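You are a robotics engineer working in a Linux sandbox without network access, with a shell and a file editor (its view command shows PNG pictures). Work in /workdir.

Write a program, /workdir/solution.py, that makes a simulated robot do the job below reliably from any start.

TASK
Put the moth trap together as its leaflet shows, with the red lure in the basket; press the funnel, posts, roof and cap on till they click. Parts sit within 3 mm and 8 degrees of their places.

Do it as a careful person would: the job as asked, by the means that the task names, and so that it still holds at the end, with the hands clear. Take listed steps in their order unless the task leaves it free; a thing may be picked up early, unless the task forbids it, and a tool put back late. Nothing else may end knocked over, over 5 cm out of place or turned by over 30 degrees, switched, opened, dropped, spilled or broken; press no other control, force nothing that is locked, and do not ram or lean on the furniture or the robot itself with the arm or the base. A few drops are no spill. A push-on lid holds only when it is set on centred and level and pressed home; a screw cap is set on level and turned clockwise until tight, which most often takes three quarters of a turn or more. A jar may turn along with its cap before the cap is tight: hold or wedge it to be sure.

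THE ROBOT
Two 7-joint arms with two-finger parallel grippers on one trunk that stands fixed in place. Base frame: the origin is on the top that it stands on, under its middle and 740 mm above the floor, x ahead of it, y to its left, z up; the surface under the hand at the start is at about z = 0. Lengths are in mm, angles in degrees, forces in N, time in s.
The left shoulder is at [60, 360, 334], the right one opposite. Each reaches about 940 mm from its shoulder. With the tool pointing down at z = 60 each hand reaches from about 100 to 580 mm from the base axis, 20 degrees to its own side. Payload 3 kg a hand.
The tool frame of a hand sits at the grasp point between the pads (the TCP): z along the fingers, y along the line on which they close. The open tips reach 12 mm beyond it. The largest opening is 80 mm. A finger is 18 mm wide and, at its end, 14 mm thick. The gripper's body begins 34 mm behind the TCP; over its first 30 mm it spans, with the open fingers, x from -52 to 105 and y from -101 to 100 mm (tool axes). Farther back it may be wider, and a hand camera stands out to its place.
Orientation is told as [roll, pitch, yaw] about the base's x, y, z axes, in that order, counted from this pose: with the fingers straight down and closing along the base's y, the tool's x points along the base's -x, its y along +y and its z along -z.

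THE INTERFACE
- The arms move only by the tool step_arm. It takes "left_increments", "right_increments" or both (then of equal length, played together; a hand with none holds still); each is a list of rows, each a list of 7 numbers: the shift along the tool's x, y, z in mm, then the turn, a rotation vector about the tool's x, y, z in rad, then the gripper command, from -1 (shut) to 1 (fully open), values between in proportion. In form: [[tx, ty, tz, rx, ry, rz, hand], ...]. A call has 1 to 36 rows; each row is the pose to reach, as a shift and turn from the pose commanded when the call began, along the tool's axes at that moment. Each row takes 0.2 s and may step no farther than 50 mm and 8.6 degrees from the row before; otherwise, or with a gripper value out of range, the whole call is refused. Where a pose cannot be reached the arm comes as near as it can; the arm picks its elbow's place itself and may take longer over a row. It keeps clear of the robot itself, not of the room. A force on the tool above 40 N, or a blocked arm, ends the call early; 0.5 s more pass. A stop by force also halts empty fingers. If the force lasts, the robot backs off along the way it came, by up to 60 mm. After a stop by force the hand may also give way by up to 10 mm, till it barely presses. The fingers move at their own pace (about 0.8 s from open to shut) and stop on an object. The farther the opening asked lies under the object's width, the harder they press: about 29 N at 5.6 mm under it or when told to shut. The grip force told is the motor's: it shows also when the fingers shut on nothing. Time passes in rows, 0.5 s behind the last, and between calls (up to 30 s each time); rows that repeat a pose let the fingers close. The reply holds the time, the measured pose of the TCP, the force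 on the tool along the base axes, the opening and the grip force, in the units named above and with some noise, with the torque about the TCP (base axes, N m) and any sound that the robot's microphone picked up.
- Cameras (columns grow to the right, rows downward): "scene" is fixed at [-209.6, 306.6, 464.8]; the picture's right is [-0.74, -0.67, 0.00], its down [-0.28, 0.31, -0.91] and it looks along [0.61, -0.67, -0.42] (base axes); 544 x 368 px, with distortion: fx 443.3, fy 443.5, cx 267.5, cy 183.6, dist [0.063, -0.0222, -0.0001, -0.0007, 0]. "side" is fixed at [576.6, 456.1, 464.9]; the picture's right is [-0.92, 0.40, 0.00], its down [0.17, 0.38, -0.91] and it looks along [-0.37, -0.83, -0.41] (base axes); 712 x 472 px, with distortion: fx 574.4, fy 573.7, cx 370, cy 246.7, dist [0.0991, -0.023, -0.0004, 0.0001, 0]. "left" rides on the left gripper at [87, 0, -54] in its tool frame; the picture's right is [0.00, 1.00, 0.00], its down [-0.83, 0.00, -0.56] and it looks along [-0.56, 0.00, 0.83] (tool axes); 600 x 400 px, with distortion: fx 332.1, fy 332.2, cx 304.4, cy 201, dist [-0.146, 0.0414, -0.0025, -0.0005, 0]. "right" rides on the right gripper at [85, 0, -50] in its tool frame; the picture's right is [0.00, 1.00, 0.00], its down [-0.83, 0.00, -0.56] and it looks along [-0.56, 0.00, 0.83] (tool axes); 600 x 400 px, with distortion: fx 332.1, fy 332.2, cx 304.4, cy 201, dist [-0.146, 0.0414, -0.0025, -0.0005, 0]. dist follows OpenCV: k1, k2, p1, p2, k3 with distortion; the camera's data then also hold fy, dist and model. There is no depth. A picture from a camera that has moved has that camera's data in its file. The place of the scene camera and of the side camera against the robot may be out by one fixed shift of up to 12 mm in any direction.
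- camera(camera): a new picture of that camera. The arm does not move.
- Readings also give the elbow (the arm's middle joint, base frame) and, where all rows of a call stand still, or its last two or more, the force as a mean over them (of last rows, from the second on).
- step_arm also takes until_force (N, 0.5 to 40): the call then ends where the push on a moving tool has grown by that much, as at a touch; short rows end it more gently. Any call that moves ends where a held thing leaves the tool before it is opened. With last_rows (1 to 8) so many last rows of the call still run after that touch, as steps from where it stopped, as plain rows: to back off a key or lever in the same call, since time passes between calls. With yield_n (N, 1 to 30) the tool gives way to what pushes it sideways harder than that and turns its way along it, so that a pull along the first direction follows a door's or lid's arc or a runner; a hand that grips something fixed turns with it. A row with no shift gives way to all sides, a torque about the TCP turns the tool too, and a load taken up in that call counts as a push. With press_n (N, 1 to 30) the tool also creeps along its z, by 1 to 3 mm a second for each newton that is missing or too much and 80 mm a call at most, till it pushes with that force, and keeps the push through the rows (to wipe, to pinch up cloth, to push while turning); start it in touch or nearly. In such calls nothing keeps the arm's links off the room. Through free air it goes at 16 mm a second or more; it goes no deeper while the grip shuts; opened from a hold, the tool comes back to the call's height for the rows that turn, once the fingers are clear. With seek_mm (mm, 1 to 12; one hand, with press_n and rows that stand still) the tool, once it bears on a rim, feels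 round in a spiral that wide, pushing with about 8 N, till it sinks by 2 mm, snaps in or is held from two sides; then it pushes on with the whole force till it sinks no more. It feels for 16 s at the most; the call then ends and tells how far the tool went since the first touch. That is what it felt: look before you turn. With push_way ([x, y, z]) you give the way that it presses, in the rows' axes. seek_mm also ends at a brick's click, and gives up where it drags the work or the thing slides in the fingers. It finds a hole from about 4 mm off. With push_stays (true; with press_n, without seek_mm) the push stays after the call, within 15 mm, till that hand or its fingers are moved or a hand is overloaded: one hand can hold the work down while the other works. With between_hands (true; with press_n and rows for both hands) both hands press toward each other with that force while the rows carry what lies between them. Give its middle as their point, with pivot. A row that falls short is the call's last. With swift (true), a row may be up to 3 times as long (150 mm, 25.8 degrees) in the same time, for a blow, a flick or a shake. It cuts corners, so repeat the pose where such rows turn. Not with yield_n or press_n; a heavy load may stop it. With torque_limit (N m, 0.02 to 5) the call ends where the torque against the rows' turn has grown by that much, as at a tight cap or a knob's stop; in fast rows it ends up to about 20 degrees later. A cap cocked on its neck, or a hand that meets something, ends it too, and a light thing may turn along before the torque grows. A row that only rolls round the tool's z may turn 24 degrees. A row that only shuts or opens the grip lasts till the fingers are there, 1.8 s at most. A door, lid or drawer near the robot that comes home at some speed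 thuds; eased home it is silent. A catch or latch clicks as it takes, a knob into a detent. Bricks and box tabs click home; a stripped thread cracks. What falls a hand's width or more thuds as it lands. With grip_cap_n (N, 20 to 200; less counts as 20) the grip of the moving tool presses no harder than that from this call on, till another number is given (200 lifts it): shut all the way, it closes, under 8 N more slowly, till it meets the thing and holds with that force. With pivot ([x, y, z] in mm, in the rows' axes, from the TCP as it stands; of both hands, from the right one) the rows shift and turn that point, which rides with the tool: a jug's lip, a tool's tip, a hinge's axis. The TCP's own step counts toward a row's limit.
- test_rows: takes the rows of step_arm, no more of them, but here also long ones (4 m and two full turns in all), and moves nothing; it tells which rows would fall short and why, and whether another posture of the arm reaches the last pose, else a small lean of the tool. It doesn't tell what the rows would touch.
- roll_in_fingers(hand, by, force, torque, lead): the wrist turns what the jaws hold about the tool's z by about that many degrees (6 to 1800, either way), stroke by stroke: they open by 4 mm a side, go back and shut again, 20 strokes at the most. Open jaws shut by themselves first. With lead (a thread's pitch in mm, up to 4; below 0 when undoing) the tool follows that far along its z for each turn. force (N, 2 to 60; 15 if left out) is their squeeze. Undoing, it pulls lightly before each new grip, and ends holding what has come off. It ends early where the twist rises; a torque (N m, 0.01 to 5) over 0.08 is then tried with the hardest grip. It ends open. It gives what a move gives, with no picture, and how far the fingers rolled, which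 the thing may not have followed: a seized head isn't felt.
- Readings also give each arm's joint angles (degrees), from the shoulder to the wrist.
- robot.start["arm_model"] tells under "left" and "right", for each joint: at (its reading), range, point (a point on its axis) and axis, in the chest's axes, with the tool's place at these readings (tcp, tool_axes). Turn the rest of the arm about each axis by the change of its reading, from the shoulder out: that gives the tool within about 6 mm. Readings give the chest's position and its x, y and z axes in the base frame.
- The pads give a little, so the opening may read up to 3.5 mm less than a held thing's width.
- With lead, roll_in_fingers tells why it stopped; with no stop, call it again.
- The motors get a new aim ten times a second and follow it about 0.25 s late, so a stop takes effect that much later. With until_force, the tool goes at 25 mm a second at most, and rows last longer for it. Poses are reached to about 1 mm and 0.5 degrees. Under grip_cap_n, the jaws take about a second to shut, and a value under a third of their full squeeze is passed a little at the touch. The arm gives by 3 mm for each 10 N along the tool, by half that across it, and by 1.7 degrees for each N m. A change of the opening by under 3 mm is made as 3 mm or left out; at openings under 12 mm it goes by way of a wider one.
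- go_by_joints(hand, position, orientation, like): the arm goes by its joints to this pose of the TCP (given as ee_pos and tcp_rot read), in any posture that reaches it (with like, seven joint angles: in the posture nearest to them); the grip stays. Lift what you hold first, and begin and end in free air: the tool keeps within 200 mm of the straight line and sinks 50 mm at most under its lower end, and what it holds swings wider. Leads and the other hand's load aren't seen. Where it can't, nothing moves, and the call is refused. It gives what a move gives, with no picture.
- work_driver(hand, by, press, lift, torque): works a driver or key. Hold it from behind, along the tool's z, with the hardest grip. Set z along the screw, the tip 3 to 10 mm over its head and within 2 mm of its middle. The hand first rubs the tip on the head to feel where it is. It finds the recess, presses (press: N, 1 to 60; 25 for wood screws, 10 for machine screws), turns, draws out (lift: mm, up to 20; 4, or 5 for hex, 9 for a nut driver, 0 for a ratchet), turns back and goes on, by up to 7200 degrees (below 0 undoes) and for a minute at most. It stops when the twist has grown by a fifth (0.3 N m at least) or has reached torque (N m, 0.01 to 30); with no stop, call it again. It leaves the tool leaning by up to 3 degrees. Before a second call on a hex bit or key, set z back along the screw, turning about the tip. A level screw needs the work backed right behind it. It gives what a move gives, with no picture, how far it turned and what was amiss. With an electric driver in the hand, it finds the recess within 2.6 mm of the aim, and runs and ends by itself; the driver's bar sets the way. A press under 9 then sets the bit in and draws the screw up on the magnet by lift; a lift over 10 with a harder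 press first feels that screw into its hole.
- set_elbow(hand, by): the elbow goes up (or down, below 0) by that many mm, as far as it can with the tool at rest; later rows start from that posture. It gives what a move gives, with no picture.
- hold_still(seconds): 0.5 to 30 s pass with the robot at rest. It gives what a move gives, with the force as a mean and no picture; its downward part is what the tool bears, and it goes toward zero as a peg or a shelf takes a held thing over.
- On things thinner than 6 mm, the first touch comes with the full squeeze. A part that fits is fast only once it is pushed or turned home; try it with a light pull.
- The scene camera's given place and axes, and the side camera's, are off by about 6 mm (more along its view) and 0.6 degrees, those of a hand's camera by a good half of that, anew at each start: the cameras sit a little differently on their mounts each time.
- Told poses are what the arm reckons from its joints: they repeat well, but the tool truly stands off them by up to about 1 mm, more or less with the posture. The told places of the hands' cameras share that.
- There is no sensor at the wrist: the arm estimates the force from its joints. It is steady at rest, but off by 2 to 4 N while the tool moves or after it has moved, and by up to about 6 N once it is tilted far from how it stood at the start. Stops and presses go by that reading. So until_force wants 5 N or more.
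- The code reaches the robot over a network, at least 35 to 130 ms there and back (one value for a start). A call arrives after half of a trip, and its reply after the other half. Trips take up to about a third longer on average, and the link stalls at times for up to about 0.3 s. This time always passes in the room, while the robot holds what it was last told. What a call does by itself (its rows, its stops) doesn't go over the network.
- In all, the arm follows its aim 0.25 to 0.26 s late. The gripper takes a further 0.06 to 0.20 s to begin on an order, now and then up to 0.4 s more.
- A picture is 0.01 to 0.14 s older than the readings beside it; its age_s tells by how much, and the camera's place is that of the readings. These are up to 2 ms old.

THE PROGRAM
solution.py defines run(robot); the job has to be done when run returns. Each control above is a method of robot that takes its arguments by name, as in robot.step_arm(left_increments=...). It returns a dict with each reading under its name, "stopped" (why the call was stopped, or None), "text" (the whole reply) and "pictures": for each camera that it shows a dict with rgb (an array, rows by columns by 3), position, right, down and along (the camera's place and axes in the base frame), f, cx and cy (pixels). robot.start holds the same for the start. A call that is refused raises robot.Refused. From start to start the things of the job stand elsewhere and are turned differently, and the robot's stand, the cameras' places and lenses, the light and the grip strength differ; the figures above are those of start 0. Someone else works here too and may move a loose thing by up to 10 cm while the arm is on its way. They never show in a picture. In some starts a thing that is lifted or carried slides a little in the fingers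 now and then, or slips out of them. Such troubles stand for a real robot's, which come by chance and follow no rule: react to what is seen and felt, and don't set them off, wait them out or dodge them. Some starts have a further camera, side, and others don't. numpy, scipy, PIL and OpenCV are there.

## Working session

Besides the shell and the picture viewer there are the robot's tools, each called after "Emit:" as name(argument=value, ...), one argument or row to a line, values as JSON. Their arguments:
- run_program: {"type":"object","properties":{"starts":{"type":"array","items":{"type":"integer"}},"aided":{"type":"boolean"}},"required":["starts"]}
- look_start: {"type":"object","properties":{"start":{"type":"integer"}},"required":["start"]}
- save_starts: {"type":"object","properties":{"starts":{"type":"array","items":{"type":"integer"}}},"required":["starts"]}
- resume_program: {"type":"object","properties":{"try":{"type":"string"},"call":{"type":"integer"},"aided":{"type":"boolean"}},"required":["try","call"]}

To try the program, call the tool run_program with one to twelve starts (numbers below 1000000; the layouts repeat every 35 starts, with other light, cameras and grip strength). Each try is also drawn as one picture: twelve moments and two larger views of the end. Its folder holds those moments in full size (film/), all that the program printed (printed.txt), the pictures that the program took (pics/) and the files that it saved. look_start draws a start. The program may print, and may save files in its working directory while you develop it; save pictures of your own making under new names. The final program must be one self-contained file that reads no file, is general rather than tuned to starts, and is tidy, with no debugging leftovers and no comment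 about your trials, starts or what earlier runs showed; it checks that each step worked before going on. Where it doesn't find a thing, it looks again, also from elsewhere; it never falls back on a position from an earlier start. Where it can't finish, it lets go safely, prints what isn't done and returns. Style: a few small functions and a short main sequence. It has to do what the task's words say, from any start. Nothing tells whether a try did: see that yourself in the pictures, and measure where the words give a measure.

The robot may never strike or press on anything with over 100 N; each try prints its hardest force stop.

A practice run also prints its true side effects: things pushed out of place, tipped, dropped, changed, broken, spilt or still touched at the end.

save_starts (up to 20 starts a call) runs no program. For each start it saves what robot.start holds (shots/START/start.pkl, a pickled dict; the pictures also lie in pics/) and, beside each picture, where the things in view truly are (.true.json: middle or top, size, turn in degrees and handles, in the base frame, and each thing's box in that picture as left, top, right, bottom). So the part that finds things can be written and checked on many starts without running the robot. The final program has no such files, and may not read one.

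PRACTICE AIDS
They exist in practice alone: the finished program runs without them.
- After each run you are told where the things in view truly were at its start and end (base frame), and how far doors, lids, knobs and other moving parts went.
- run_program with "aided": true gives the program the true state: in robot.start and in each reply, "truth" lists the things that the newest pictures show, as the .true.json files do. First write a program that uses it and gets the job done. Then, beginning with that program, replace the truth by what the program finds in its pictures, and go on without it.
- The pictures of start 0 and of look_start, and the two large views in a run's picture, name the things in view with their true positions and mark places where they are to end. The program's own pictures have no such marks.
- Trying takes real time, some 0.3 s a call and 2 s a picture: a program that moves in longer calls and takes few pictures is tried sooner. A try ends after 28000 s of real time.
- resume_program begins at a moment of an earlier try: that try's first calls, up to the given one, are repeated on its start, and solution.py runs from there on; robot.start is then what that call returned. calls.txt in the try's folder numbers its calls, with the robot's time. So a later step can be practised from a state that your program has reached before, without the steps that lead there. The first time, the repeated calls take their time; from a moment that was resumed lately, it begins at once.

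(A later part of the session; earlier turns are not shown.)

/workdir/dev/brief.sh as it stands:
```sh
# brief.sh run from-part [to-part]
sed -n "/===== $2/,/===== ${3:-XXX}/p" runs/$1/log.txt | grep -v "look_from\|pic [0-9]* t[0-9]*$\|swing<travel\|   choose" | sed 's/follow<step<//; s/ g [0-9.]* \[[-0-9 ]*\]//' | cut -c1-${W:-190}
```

Emit:
run_program(
  starts=[140,141,142,143,144,145,146,147],
  aided=true,
)

```text
start 140: the program ran to its end; ended at 344 s after 219 calls; force stops 0; side effects: none; picture: runs/017_start140/film.png
truly, at the start (base frame, mm): trap bucket middle [241.0, -199.0, 43.0], turned 17.0 degrees; lure basket middle [350.0, -177.0, 22.0], turned 113.0 degrees; red lure middle [376.0, -252.0, 16.0], turned -115.0 degrees; trap funnel middle [265.0, -11.0, 22.0], turned 19.0 degrees; roof post middle [288.0, -300.0, 39.0], turned -90.0 degrees; roof post middle [340.0, -300.0, 39.0], turned -90.0 degrees; trap roof middle [427.0, -47.0, 9.0], turned -94.0 degrees; basket cap middle [464.0, -365.0, 13.0], turned 59.0 degrees; leaflet middle [615.0, -200.0, 133.0], turned -90.0 degrees; cracked barrel middle [329.0, 135.0, 58.0], turned -90.0 degrees; leaflet middle [613.0, 320.0, 133.0], turned -90.0 degrees; dosing cup middle [354.0, 320.0, 185.0], turned -90.0 degrees; lock ring middle [354.0, 320.0, 159.0], turned -90.0 degrees
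truly, at the end (base frame, mm): trap bucket middle [366.0, -439.0, 43.0], turned 23.0 degrees; lure basket middle [367.0, -439.0, 155.0], turned 74.0 degrees; red lure middle [366.0, -440.0, 154.0], turned -116.0 degrees; trap funnel middle [366.0, -439.0, 81.0], turned -10.0 degrees; roof post middle [411.0, -447.0, 124.0], turned -103.0 degrees; roof post middle [321.0, -431.0, 124.0], turned -126.0 degrees; trap roof middle [366.0, -439.0, 155.0], turned 170.0 degrees; basket cap middle [367.0, -439.0, 180.0], turned 33.0 degrees; dosing cup middle [354.0, 320.0, 185.0], turned -90.0 degrees; lock ring middle [354.0, 320.0, 159.0], turned -90.0 degrees; leaflet middle [615.0, -200.0, 133.0], turned -90.0 degrees; hand sprayer middle [354.0, 319.0, 79.0], turned -90.0 degrees
Again, as dropped for practice
The trap is together.

start 141: the program ran to its end; ended at 392 s after 272 calls; force stops 1, the hardest at 40 N; side effects: none; picture: runs/017_start141/film.png
truly, at the start (base frame, mm): trap bucket middle [329.0, -187.0, 43.0], turned 92.0 degrees; lure basket middle [226.0, -145.0, 22.0], turned 175.0 degrees; red lure middle [368.0, -323.0, 16.0], turned 43.0 degrees; trap funnel middle [78.0, -163.0, 22.0], turned 41.0 degrees; roof post middle [238.0, -300.0, 39.0], turned -90.0 degrees; roof post middle [290.0, -300.0, 39.0], turned -90.0 degrees; trap roof middle [338.0, -16.0, 9.0], turned -92.0 degrees; basket cap middle [260.0, -414.0, 13.0], turned 101.0 degrees; leaflet middle [565.0, -200.0, 133.0], turned -90.0 degrees; leaflet middle [563.0, 320.0, 133.0], turned -90.0 degrees
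truly, at the end (base frame, mm): trap bucket middle [382.0, -167.0, 43.0], turned 56.0 degrees; lure basket middle [383.0, -166.0, 155.0], turned 115.0 degrees; red lure middle [382.0, -166.0, 154.0], turned 5.0 degrees; trap funnel middle [382.0, -167.0, 81.0], turned 28.0 degrees; roof post middle [422.0, -145.0, 124.0], turned -155.0 degrees; roof post middle [341.0, -189.0, 124.0], turned -119.0 degrees; trap roof middle [382.0, -167.0, 155.0], turned -152.0 degrees; basket cap middle [383.0, -166.0, 180.0], turned 96.0 degrees; leaflet middle [565.0, -200.0, 133.0], turned -90.0 degrees; hand sprayer middle [304.0, 319.0, 79.0], turned -90.0 degrees; leaflet middle [563.0, 320.0, 133.0], turned -90.0 degrees
Again, as the fingers did not close well on the red lure
Again, as the fingers did not close well on the red lure
Again, as dropped for practice
The trap is together.

start 142: the program ran to its end; ended at 232 s after 147 calls; force stops 0; side effects: none; picture: runs/017_start142/film.png
truly, at the start (base frame, mm): trap bucket middle [307.0, -203.0, 43.0], turned 13.0 degrees; lure basket middle [144.0, -461.0, 22.0], turned -30.0 degrees; red lure middle [280.0, -467.0, 16.0], turned -21.0 degrees; trap funnel middle [140.0, 16.0, 22.0], turned -64.0 degrees; roof post middle [238.0, -300.0, 39.0], turned -90.0 degrees; roof post middle [290.0, -300.0, 39.0], turned -90.0 degrees; trap roof middle [379.0, -26.0, 9.0], turned -89.0 degrees; basket cap middle [201.0, -233.0, 13.0], turned -15.0 degrees; leaflet middle [565.0, -200.0, 133.0], turned -90.0 degrees; cracked barrel middle [279.0, 135.0, 58.0], turned -90.0 degrees; dosing cup middle [304.0, 320.0, 185.0], turned -90.0 degrees
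truly, at the end (base frame, mm): trap bucket middle [387.0, -376.0, 43.0], turned -27.0 degrees; lure basket middle [144.0, -461.0, 22.0], turned -30.0 degrees; red lure middle [280.0, -467.0, 16.0], turned -21.0 degrees; trap funnel middle [387.0, -376.0, 81.0], turned 148.0 degrees; roof post middle [224.0, -245.0, 7.0], turned 131.0 degrees; roof post middle [290.0, -300.0, 39.0], turned -90.0 degrees; trap roof middle [379.0, -26.0, 9.0], turned -89.0 degrees; basket cap middle [198.0, -232.0, 13.0], turned -15.0 degrees; dosing cup middle [304.0, 320.0, 185.0], turned -90.0 degrees; lock ring middle [304.0, 320.0, 159.0], turned -90.0 degrees; leaflet middle [565.0, -200.0, 133.0], turned -90.0 degrees; hand sprayer middle [304.0, 319.0, 79.0], turned -90.0 degrees; leaflet middle [563.0, 320.0, 133.0], turned -90.0 degrees
Again, as dropped for practice
Not done, as the fingers do not get round the first post. Still to go on: first post, second post, roof, basket, red lure, cap.

start 143: the program ran to its end; ended at 376 s after 256 calls; force stops 0; side effects: none; picture: runs/017_start143/film.png
truly, at the start (base frame, mm): trap bucket middle [409.0, -207.0, 43.0], turned 41.0 degrees; lure basket middle [358.0, -448.0, 22.0], turned -26.0 degrees; red lure middle [237.0, -313.0, 16.0], turned 39.0 degrees; trap funnel middle [163.0, -111.0, 22.0], turned -80.0 degrees; roof post middle [288.0, -300.0, 39.0], turned -90.0 degrees; roof post middle [340.0, -300.0, 39.0], turned -90.0 degrees; trap roof middle [398.0, 1.0, 9.0], turned -101.0 degrees; basket cap middle [293.0, -138.0, 13.0], turned -143.0 degrees; leaflet middle [621.0, -207.0, 133.0], turned -90.0 degrees; cracked barrel middle [329.0, 135.0, 58.0], turned -90.0 degrees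; leaflet middle [613.0, 320.0, 133.0], turned -90.0 degrees
truly, at the end (base frame, mm): trap bucket middle [437.0, -160.0, 43.0], turned 59.0 degrees; lure basket middle [438.0, -160.0, 155.0], turned 136.0 degrees; red lure middle [438.0, -161.0, 154.0], turned 11.0 degrees; trap funnel middle [437.0, -160.0, 81.0], turned -29.0 degrees; roof post middle [397.0, -138.0, 124.0], turned -132.0 degrees; roof post middle [477.0, -183.0, 124.0], turned -151.0 degrees; trap roof middle [437.0, -160.0, 155.0], turned -29.0 degrees; basket cap middle [438.0, -160.0, 180.0], turned -124.0 degrees; dosing cup middle [354.0, 320.0, 185.0], turned -90.0 degrees; leaflet middle [621.0, -207.0, 133.0], turned -90.0 degrees; hand sprayer middle [354.0, 319.0, 79.0], turned -90.0 degrees
Again, as dropped for practice
The trap is together.

start 144: the program ran to its end; ended at 272 s after 169 calls; force stops 0; side effects: none; picture: runs/017_start144/film.png
truly, at the start (base frame, mm): trap bucket middle [317.0, -159.0, 43.0], turned -85.0 degrees; lure basket middle [454.0, -420.0, 22.0], turned 123.0 degrees; red lure middle [438.0, -266.0, 16.0], turned 61.0 degrees; trap funnel middle [251.0, 41.0, 22.0], turned -157.0 degrees; roof post middle [288.0, -250.0, 39.0], turned -90.0 degrees; roof post middle [340.0, -250.0, 39.0], turned -90.0 degrees; trap roof middle [427.0, 3.0, 9.0], turned -97.0 degrees; basket cap middle [248.0, -427.0, 13.0], turned -157.0 degrees; leaflet middle [615.0, -150.0, 133.0], turned -90.0 degrees; cracked barrel middle [329.0, 185.0, 58.0], turned -90.0 degrees
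truly, at the end (base frame, mm): trap bucket middle [291.0, -115.0, 43.0], turned -72.0 degrees; lure basket middle [454.0, -420.0, 22.0], turned 123.0 degrees; red lure middle [438.0, -266.0, 16.0], turned 61.0 degrees; trap funnel middle [291.0, -115.0, 81.0], turned -151.0 degrees; roof post middle [331.0, -93.0, 124.0], turned -26.0 degrees; roof post middle [335.0, -194.0, 7.0], turned 179.0 degrees; trap roof middle [427.0, 3.0, 9.0], turned -97.0 degrees; basket cap middle [248.0, -427.0, 13.0], turned -157.0 degrees; dosing cup middle [354.0, 370.0, 185.0], turned -90.0 degrees; lock ring middle [354.0, 370.0, 159.0], turned -90.0 degrees; hand sprayer middle [354.0, 369.0, 79.0], turned -90.0 degrees; leaflet middle [615.0, -150.0, 133.0], turned -90.0 degrees; cracked barrel middle [329.0, 185.0, 58.0], turned -90.0 degrees; leaflet middle [613.0, 370.0, 133.0], turned -90.0 degrees
Again, as dropped for practice
Not done, as the fingers do not get round the second post. Still to go on: second post, roof, basket, red lure, cap.

start 145: the program ran to its end; ended at 400 s after 249 calls; force stops 1, the hardest at 40 N; side effects: none; picture: runs/017_start145/film.png
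truly, at the start (base frame, mm): trap bucket middle [252.0, -55.0, 43.0], turned 177.0 degrees; lure basket middle [424.0, -347.0, 22.0], turned 41.0 degrees; red lure middle [254.0, -471.0, 16.0], turned 168.0 degrees; trap funnel middle [192.0, -231.0, 22.0], turned 41.0 degrees; roof post middle [288.0, -350.0, 39.0], turned -90.0 degrees; roof post middle [340.0, -350.0, 39.0], turned -90.0 degrees; trap roof middle [432.0, -110.0, 9.0], turned -90.0 degrees; basket cap middle [444.0, -289.0, 13.0], turned -74.0 degrees; leaflet middle [616.0, -252.0, 133.0], turned -90.0 degrees; leaflet middle [613.0, 270.0, 133.0], turned -90.0 degrees; cracked barrel middle [329.0, 85.0, 58.0], turned -90.0 degrees; dosing cup middle [354.0, 270.0, 185.0], turned -90.0 degrees; lock ring middle [354.0, 270.0, 159.0], turned -90.0 degrees
truly, at the end (base frame, mm): trap bucket middle [258.0, -49.0, 43.0], turned 179.0 degrees; lure basket middle [258.0, -48.0, 155.0], turned 98.0 degrees; red lure middle [258.0, -49.0, 154.0], turned -105.0 degrees; trap funnel middle [258.0, -49.0, 81.0], turned -147.0 degrees; roof post middle [219.0, -74.0, 124.0], turned -89.0 degrees; roof post middle [297.0, -24.0, 124.0], turned -63.0 degrees; trap roof middle [258.0, -49.0, 155.0], turned 33.0 degrees; basket cap middle [258.0, -48.0, 180.0], turned 64.0 degrees; dosing cup middle [354.0, 270.0, 185.0], turned -90.0 degrees; lock ring middle [354.0, 270.0, 159.0], turned -90.0 degrees; leaflet middle [616.0, -252.0, 133.0], turned -90.0 degrees; hand sprayer middle [354.0, 269.0, 79.0], turned -90.0 degrees
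Again, as dropped for practice
Again, as the part slipped out of the fingers
The trap is together.

start 146: the program ran to its end; ended at 354 s after 240 calls; force stops 0; side effects: none; picture: runs/017_start146/film.png
truly, at the start (base frame, mm): trap bucket middle [374.0, -164.0, 43.0], turned -12.0 degrees; lure basket middle [257.0, -147.0, 22.0], turned -1.0 degrees; red lure middle [401.0, -300.0, 16.0], turned 55.0 degrees; trap funnel middle [158.0, 4.0, 22.0], turned 36.0 degrees; roof post middle [288.0, -250.0, 39.0], turned -90.0 degrees; roof post middle [340.0, -250.0, 39.0], turned -90.0 degrees; trap roof middle [382.0, 16.0, 9.0], turned 125.0 degrees; basket cap middle [289.0, -322.0, 13.0], turned 96.0 degrees; leaflet middle [618.0, -160.0, 133.0], turned -89.0 degrees; cracked barrel middle [329.0, 185.0, 58.0], turned -90.0 degrees
truly, at the end (base frame, mm): trap bucket middle [419.0, -119.0, 43.0], turned 47.0 degrees; lure basket middle [420.0, -119.0, 155.0], turned 70.0 degrees; trap funnel middle [419.0, -119.0, 81.0], turned 58.0 degrees; roof post middle [394.0, -158.0, 124.0], turned 91.0 degrees; roof post middle [443.0, -81.0, 124.0], turned 14.0 degrees; trap roof middle [419.0, -119.0, 155.0], turned -122.0 degrees; basket cap middle [420.0, -119.0, 180.0], turned 134.0 degrees; dosing cup middle [354.0, 370.0, 185.0], turned -90.0 degrees; lock ring middle [354.0, 370.0, 159.0], turned -90.0 degrees; hand sprayer middle [354.0, 369.0, 79.0], turned -90.0 degrees; leaflet middle [618.0, -160.0, 133.0], turned -89.0 degrees; leaflet middle [613.0, 370.0, 133.0], turned -90.0 degrees
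Again, as dropped for practice
The trap is together.

start 147: the program ran to its end; ended at 323 s after 217 calls; force stops 0; side effects: none; picture: runs/017_start147/film.png
truly, at the start (base frame, mm): trap bucket middle [182.0, -161.0, 43.0], turned -171.0 degrees; lure basket middle [376.0, -241.0, 22.0], turned -167.0 degrees; red lure middle [273.0, -417.0, 16.0], turned -177.0 degrees; trap funnel middle [182.0, -7.0, 22.0], turned -13.0 degrees; roof post middle [238.0, -250.0, 39.0], turned -90.0 degrees; roof post middle [290.0, -250.0, 39.0], turned -90.0 degrees; trap roof middle [354.0, -51.0, 9.0], turned -72.0 degrees; basket cap middle [395.0, -430.0, 13.0], turned 178.0 degrees; leaflet middle [565.0, -150.0, 133.0], turned -90.0 degrees
truly, at the end (base frame, mm): trap bucket middle [244.0, -114.0, 43.0], turned -172.0 degrees; lure basket middle [244.0, -115.0, 155.0], turned 133.0 degrees; red lure middle [243.0, -115.0, 154.0], turned -115.0 degrees; trap funnel middle [244.0, -114.0, 81.0], turned -48.0 degrees; roof post middle [213.0, -80.0, 124.0], turned -4.0 degrees; roof post middle [275.0, -148.0, 124.0], turned -111.0 degrees; trap roof middle [244.0, -114.0, 155.0], turned -48.0 degrees; basket cap middle [244.0, -115.0, 180.0], turned -171.0 degrees; dosing cup middle [304.0, 370.0, 185.0], turned -90.0 degrees; lock ring middle [304.0, 370.0, 159.0], turned -90.0 degrees; leaflet middle [565.0, -150.0, 133.0], turned -90.0 degrees; hand sprayer middle [304.0, 369.0, 79.0], turned -90.0 degrees; leaflet middle [563.0, 370.0, 133.0], turned -90.0 degrees
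Again, as dropped for practice
The trap is together.
```

```bash
cd /workdir && grep -B3 -A1 "force.*above\|over 40\|stopped.*force" runs/017_start14[15]/log.txt | cut -c1-330 | head -20; echo; sh dev/brief.sh 017_start141 "red lure" cap | grep -v "   trap\|   held\|HELD" | head -62
```

```text
runs/017_start141/log.txt-   seated 0.64 [-0.7  0.3  1.1 -0.2  0.  -0. ]
runs/017_start141/log.txt-    94.8 follow<step<press_on_top [ 369.7 -170.1  110.3] [-0.1  0.  31. ] F [-1.4 -0.2  0.2] o 80.1 g 0.0 [-29  -4  64 163  11  20  -7]
runs/017_start141/log.txt-    96.5 follow<step<press_on_top [ 369.1 -169.8  102.4] [ 0.  0. 31.] F [-0.8  0.3  4.4] o 80.1 g 0.2 [-32  -1  65 163   3  18  -1] TOUCH
runs/017_start141/log.txt:    99.0 follow<step<press [ 370.  -168.9  101.5] [ 0.   0.1 31.1] F [-1.2 -1.3  4.8] o 80.1 g 0.1 [-33   0  65 163   0  18   1] heard: snap stopped in row 10 (right hand): the force on the tool passed its limit at 40 N (the readings are from after the stop); the commanded pose is now the m
runs/017_start141/log.txt-   100.7 follow<step<rise [ 369.6 -169.5  150.8] [-0.1  0.  31. ] F [-1.9  0.  -0.4] o 80.1 g 0.1 [-20 -17  58 162  29  31 -20]
--
runs/017_start145/log.txt-   seated 0.61 [-0.7  0.3  1.2 -0.   0.1  0.4]
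runs/017_start145/log.txt-    68.6 follow<step<press_on_top [251.9 -55.8 110.1] [ 0.3 -0.2 61.4] F [-0.6  1.3  1. ] o 79.8 g 0.1 [111  -4 -56 164 -10  19   3]
runs/017_start145/log.txt-    70.5 follow<step<press_on_top [252.2 -55.3 102.6] [-0.1 -0.1 61.5] F [-1.7 -0.2  0.6] o 79.8 g 0.0 [113  -1 -56 163  -4  17   0] TOUCH
runs/017_start145/log.txt:    71.6 follow<step<press [252.6 -54.5 101.4] [-0.1  0.1 61.7] F [-0.5  0.9 -0.1] o 79.8 g 0.5 [114  -1 -56 163  -2  17  -2] heard: snap stopped in row 3 (right hand): the force on the tool passed its limit at 40 N (the readings are from after the stop); the commanded pose is now the me
runs/017_start145/log.txt-    73.2 follow<step<rise [252.8 -54.4 151.4] [-0.2  0.  61.6] F [-0.4 -0.5 -2.3] o 79.8 g 0.1 [104 -16 -52 162 -26  30  14]

===== red lure
   275.4 open_to [ 381.8 -167.6  223. ] [   0.   -36.1 -121.5] F [ 1.6 -2.6 -0.1] o 32.9
   plan 16.0 [  0.6  -1.1  31.6  25.1 -14.5 117.9] [ -15.    2.   16.  161.   34.   36. -155.] False
   close red lure 0.78 [-0.1  1.6  0.   0.   0.   0. ]
   282.6 close_in [ 368.2 -324.8   50.4] [  0.  -24.1 124.4] F [-0.6 -0.5  1.3] o 32.9
   close red lure 0.71 [0.5 0.5 0.  0.  0.  0.1]
   284.7 close_in [ 368.5 -323.3   31.9] [  0.  -24.1 124.4] F [-0.9 -2.   2.2] o 32.9
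   285.9 open_to [ 368.5 -323.3   31.9] [  0.  -24.1 124.4] F [-0.9 -2.   2.2] o 10.5
   gripped 0.57 [-1.1  1.4  0.6 -0.1 -0.1 -0.6] 0.64 [-2.9  4.4  0.1 -0.1  0.1  0.2]
   287.0 open_to [ 368.4 -323.3   31.9] [  0.  -24.1 124.4] F [-0.9 -2.1  2.1] o 32.5
   288.5 rise [ 368.1 -323.1   81.9] [  0.  -24.1 124.4] F [-0.3 -0.8 -0.2] o 32.5
   289.2 open_to [ 368.  -323.1   81.9] [  0.  -24.1 124.4] F [-0.7 -1.3  0. ] o 32.5
   spot red lure 1 [(0.74, 367, -322, 15, 0), (0.49, 361, -315, 6, 90), (0.49, 363, -315, 6, 90)]
   plan 13.0 [  0.6  -1.1  31.6  25.1 -14.5 117.9] [  31.    2.  -29.  162.   40.   36. -155.] False
   examine [(0, 0.78), (0, 0.78), (90, 0.51)] lean 0 0.78
   close red lure 0.78 [0.2 0.1 0.  0.  0.  1.8]
   297.6 close_in [ 368.9 -323.2   49.9] [ -0.2 -23.8 121.3] F [-2.1 -1.2 -0.1] o 32.5
   close red lure 0.72 [-0.2 -0.1  0.   0.   0.   0. ]
   299.5 close_in [ 367.9 -323.7   32.1] [  0.  -24.3 121.8] F [-2.3 -1.9  1.3] o 32.5
   300.5 open_to [ 367.9 -323.7   32.2] [  0.  -24.3 121.8] F [-2.5 -2.   1.6] o 10.5
   gripped 0.59 [-0.7  1.7  0.5 -0.6 -1.3  0.3] 0.67 [-1.6  3.1  0.7 -4.5 -3.3  1. ]
   301.6 open_to [ 367.9 -323.7   32.1] [  0.  -24.3 121.8] F [-2.3 -1.9  1.4] o 33.6
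   303.1 rise [ 367.9 -323.7   82. ] [  0.  -24.3 121.8] F [-1.4 -1.8  1.2] o 33.6
   303.9 open_to [ 367.4 -323.5   81.7] [  0.  -24.3 121.8] F [-1.8 -1.3  1.4] o 33.6
   spot red lure 1 [(0.75, 368, -322, 15, 0), (0.38, 358, -304, 6, 90)]
   plan 16.0 [  1.1  -0.6  31.6   6.3  23.4 -29.6] [  9.   4.  -6. 158.  22.  40.  16.] False
   examine [(0, 0.75), (0, 0.75), (90, 0.32)] lean 1 0.76
   close red lure 0.75 [-0.2 -0.6  0.   0.   0.   0.2]
   316.1 close_in [ 369.  -323.3   50. ] [ -0.1  23.9 -33.2] F [-1.5 -0.2  1.1] o 33.6
   close red lure 0.74 [0.2 0.1 0.  0.  0.  0.1]
   318.2 close_in [ 368.8 -323.4   31.9] [ -0.1  23.9 -33.2] F [-0.8 -0.2  2.2] o 33.6
   319.4 open_to [ 368.9 -323.6   31.9] [  0.3  24.2 -33.1] F [-1.1 -0.3  2.3] o 10.5
   gripped 0.71 [ 0.1 -0.2 -0.2 -0.9 -0.1  0.6] 0.71 [ 0.1 -0.2 -0.2 -0.9 -0.1  0.5]
   321.6 take [ 368.8 -323.6   82. ] [  0.3  24.2 -33.1] F [-0.6 -1.1 -0.1] o 10.5
DROP red lure [  2.   24.4 109.3]
   323.6 dropping<mount_part<persist [ 371.1 -299.1  191. ] [  0.3  23.9 -33.1] F [-2.2 -1.8 -1. ] o 24.5
   325.1 dropping [ 371.1 -299.1  191.1] [  0.3  24.  -33.1] F [-2.2 -1.8 -0.9] o 24.5
   326.5 open_to [ 371.1 -299.1  191. ] [  0.3  24.  -33.1] F [-2.3 -1.7 -0.9] o 32.5
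   328.0 rise [ 370.4 -298.9  240.9] [  0.3  24.  -33.1] F [-1.3 -1.  -0.7] o 32.5
   328.7 open_to [ 370.5 -298.9  241.3] [  0.3  24.  -33.1] F [-1.1 -1.4 -0.3] o 32.5
   spot red lure 1 [(0.76, 369, -316, 15, 0), (0.17, 375, -323, 6, 90)]
   plan 14.0 [  0.9  -0.9  31.6   9.4  22.7 -44.3] [  4.   3.  -1. 160.  31.  38.  22.] False
   examine [(0, 0.79), (0, 0.79), (90, 0.33)] lean 1 0.8
   close red lure 0.79 [ 0.3  0.3  0.   0.   0.  -2.2]
   336.5 close_in [ 369.9 -316.5   50.1] [ -0.4  24.  -49.1] F [-1.  -1.  -0.1] o 32.5
   close red lure 0.77 [-0.6  0.3  0.   0.   0.  -0.1]
   338.6 close_in [ 370.5 -316.9   32.6] [ -0.3  23.9 -49.6] F [-1.6 -1.6  1.9] o 32.5
   339.8 open_to [ 370.4 -317.    31.4] [  0.2  24.  -49.4] F [-2.3 -1.4  2.5] o 10.5
   gripped 0.74 [ 1.2 -0.2 -0.   0.4 -1.2 -1.5] 0.74 [ 1.3 -0.3 -0.2  0.5 -1.2 -1.2]
   342.1 take [ 369.8 -316.7   81.9] [  0.2  24.  -49.3] F [-2.9 -1.5 -0.5] o 10.5
   346.5 insert [ 381.9 -168.7  228.8] [ -1.   24.1 -90.7] F [-2.  -1.1  1.3] o 10.5
   347.4 insert [ 380.5 -167.9  217.8] [ -0.7  24.5 -90. ] F [-1.3 -0.9 -0.4] o 10.5
   348.7 insert [ 382.4 -168.8  211.9] [ -1.1  24.1 -90.7] F [-1.  -0.1  0.5] o 10.5
   off [-0.1  0.4 -0.2  0.3 -0.1  0. ]
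   351.6 insert [ 381.6 -168.2  192.6] [ -0.7  24.5 -90.5] F [-1.8 -1.1  0.7] o 10.5
   foot 161.41781935811105 tight 137
   352.8 open_to [ 381.6 -168.2  192.6] [ -0.7  24.5 -90.5] F [-1.8 -1.   0.8] o 33.2
   354.5 rise [ 382.  -169.1  242.8] [ -0.7  24.5 -90.5] F [-0.2  0.4 -1.9] o 33.2
     pic 76 t400 red lure d=[  0.5   0.5 -23. ] tilt 0/0
   seated 0.98 [ 0.  0.  0. -0. -0.  0.]
===== cap
```

```bash
cd /workdir && for a in "142 first" "144 second"; do set -- $a; sh dev/brief.sh 017_start$1 "$2 post" | sed -n '/DROP/,$p' | head -26; echo; done
```

```text
DROP first post [13.8 -7.3 92.8]
   122.1 dropping<mount_part<persist [ 251.6 -304.   198.7] [ 0.2 59.8 93.7] F [ 0.7 -2.2 -2.3] o 27.8
   123.8 dropping [ 251.7 -304.   198.5] [ 0.2 59.9 93.7] F [ 0.8 -2.1 -2.2] o 27.8
   124.8 open_to [ 251.7 -304.   198.4] [ 0.2 59.9 93.7] F [ 0.6 -2.4 -2.2] o 35.8
   126.6 rise [ 251.7 -304.1  249.4] [ 0.2 59.8 93.7] F [-1.4 -2.  -2.1] o 35.8
   127.4 open_to [ 251.8 -304.2  249.3] [ 0.1 59.9 93.7] F [-1.3 -2.1 -2. ] o 35.8
   spot first post 1 [(0.11, 471, -299, 39, 0), (0.11, 471, -298, 39, 0), (-0.04, 203, -277, 7, 90)]
   spot first post 7 [(0.46, 228, -242, 7, 90), (0.35, 219, -242, 39, 0), (0.34, 248, -220, 39, 0), (0.27, 220, -242, 39, 0)]
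   plan 121.0 [  -9.5    0.    -0.3 -155.9    0.    90. ] [ 44.   3.  -6. 164.  -3.  43.  -2.] ('stop', array([240.7, -59.7,   6.9]), 90)
   plan 67.0 [  9.5   0.   47.6  73.2  -0.  164.4] [ 43.   8.  -5. 159.  -3.  55.  -2.] False
     pic 29 t170 first post d=[-4.  -2.8  0.1] tilt 90/90
   examine [(90, 0.47), (0, 0.32), (90, 0.47)] lean 90 0.47
   close first post 0.47 [ 0.  -0.3 -3.5 -0.4 -0.   0. ]
   153.5 close_in [ 234.4 -235.8   34.1] [-0.3 41.8 41.2] F [ 2.2 -0.1 -1. ] o 35.8
     pic 30 t173 first post d=[-1.4 -0.6  0.1] tilt 90/90
   close first post 0.45 [ 0.   0.2 -0.1 -0.2  0.   0. ]
   155.3 close_in [ 234.4 -236.2   27.2] [ 0.4 42.1 41.5] F [ 1.7 -0.9 -0.2] o 35.6 TOUCH
   156.7 rise [ 233.9 -236.6   66.3] [ 0.3 42.  41.4] F [ 0.7 -1.3 -1.6] o 35.8
   plan 81.0 [  9.5  -0.   47.6  73.2  -0.  164.4] [ 21.   8.  15. 160.  -6.  55.   1.] False
   plan 119.0 [  -9.5    0.    -0.3 -155.9    0.    90. ] [  0.   3.  35. 164.  -7.  43.   1.] ('stop', array([240.7, -59.7,   6.9]), 90)
     pic 31 t179 first post d=[-1.5 -0.2  0.1] tilt 90/90
   examine [(90, 0.36), (0, 0.31), (90, 0.45)] lean 90 0.44
   close first post 0.45 [  -0.    -0.6    0.2   -0.    -0.2 -180. ]
   plan 87.0 [ -9.5   0.   47.6  -0.  -48.    0. ] [ 65.   8. -26. 160.   2.  54.  -5.] False
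   plan 116.0 [  9.5   0.   -0.3   0.  120.    0. ] [  1.   3.  35. 164.  -6.  43.   1.] ('stop', array([240.7, -59.7,   6.9]), 90)
     pic 32 t188 first post d=[-1.4 -0.7  0.1] tilt 90/90

DROP second post [-11.3  30.7 103.5]
   156.0 dropping<mount_part<persist [ 329.2 -219.8  211.2] [ -0.2 -24.  135. ] F [-1.  -2.1 -2.2] o 28.1 heard: thud
   157.6 dropping [ 329.4 -220.   210.9] [ -0.2 -24.1 135. ] F [-0.9 -2.1 -2.4] o 28.1
   158.7 open_to [ 329.4 -220.   210.9] [ -0.2 -24.1 135. ] F [-0.9 -2.1 -2.3] o 35.9
   160.3 rise [ 329.1 -219.5  261.1] [ -0.2 -24.  135.1] F [-3.5 -1.4 -1.7] o 35.9
   161.2 open_to [ 329.1 -219.5  260.8] [ -0.2 -24.1 135. ] F [-3.5 -1.3 -1.6] o 35.9
   spot second post 1 [(0.06, 337, -184, 39, 0)]
   spot second post 7 [(0.5, 333, -194, 7, 90), (0.35, 332, -178, 39, 0), (0.11, 328, -154, 95, 90)]
   plan inf
   plan inf
   spot second post 1 [(0.19, 335, -226, 7, 90), (0.12, 327, -215, 39, 0), (0.12, 327, -214, 39, 0), (0.01, 317, -167, 95, 90), (-0.0, 503, -242, 39, 0)]
   spot second post 7 [(0.44, 333, -194, 7, 90), (0.38, 336, -195, 39, 0), (0.08, 317, -179, 95, 90), (0.07, 333, -162, 95, 90)]
   plan inf
   plan inf
   spot second post 1 [(0.34, 331, -200, 39, 0), (0.32, 335, -221, 39, 0), (0.31, 334, -194, 7, 90)]
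   plan 54.0 [  -0.3   -1.2   52.6   22.    16.8 -103.3] [  19.    8.  -18.  167.  -84.  -25. -167.] False
     pic 44 t238 second post d=[  4.3   6.  -32.4] tilt 90/0
   examine [(0, 0.27), (0, 0.28), (90, 0.48)] lean 89 0.48
   close second post 0.48 [  5.4 -28.8   2.9 -70.3  68.6  70.3]
   plan inf
   plan inf
   spot second post 1 [(0.26, 336, -194, 7, 90), (0.24, 340, -182, 39, 0), (0.01, 339, -141, 95, 90)]
   spot second post 7 [(0.31, 332, -193, 39, 0), (0.3, 336, -194, 7, 90), (0.02, 328, -156, 95, 90)]
   plan 42.0 [  0.6  -1.1  52.6  12.6  21.8 -59.1] [ 30.  -6.  -2. 166.  56.  29.  43.] False
     pic 52 t275 second post d=[  3.2  -1.  -32.4] tilt 90/0
   examine [(0, 0.26), (0, 0.25), (90, 0.56)] lean 89 0.56
```

```bash
cd /workdir; wc -l dev/*.py; ls runs | tail -20
```

```text
    76 dev/base.py
    54 dev/devhooks.py
    85 dev/e1.py
    15 dev/e2.py
    88 dev/geo.py
   140 dev/geo2.py
    15 dev/ins.py
    33 dev/kin.py
    11 dev/kin0.py
    31 dev/lib.py
    17 dev/m1.py
    13 dev/off.py
   190 dev/p1.py
   181 dev/p2.py
   166 dev/p3.py
    91 dev/p4.py
   658 dev/p5.py
   480 dev/p5_old.py
    20 dev/sheet.py
     9 dev/sl.py
     4 dev/sub.py
    12 dev/t1.py
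    22 dev/t10.py
    21 dev/t11.py
    35 dev/t12.py
    31 dev/t13.py
    17 dev/t14.py
    11 dev/t15.py
     7 dev/t16.py
    12 dev/t17.py
    30 dev/t18.py
    11 dev/t19.py
     9 dev/t2.py
    18 dev/t20.py
    15 dev/t3.py
     7 dev/t4.py
    12 dev/t5.py
    19 dev/t6.py
    15 dev/t7.py
    19 dev/t8.py
    17 dev/t9.py
     7 dev/z.py
  2724 total
015_start128
015_start129
015_start130
015_start131
016_start132
016_start133
016_start134
016_start135
016_start136
016_start137
016_start138
016_start139
017_start140
017_start141
017_start142
017_start143
017_start144
017_start145
017_start146
017_start147
```

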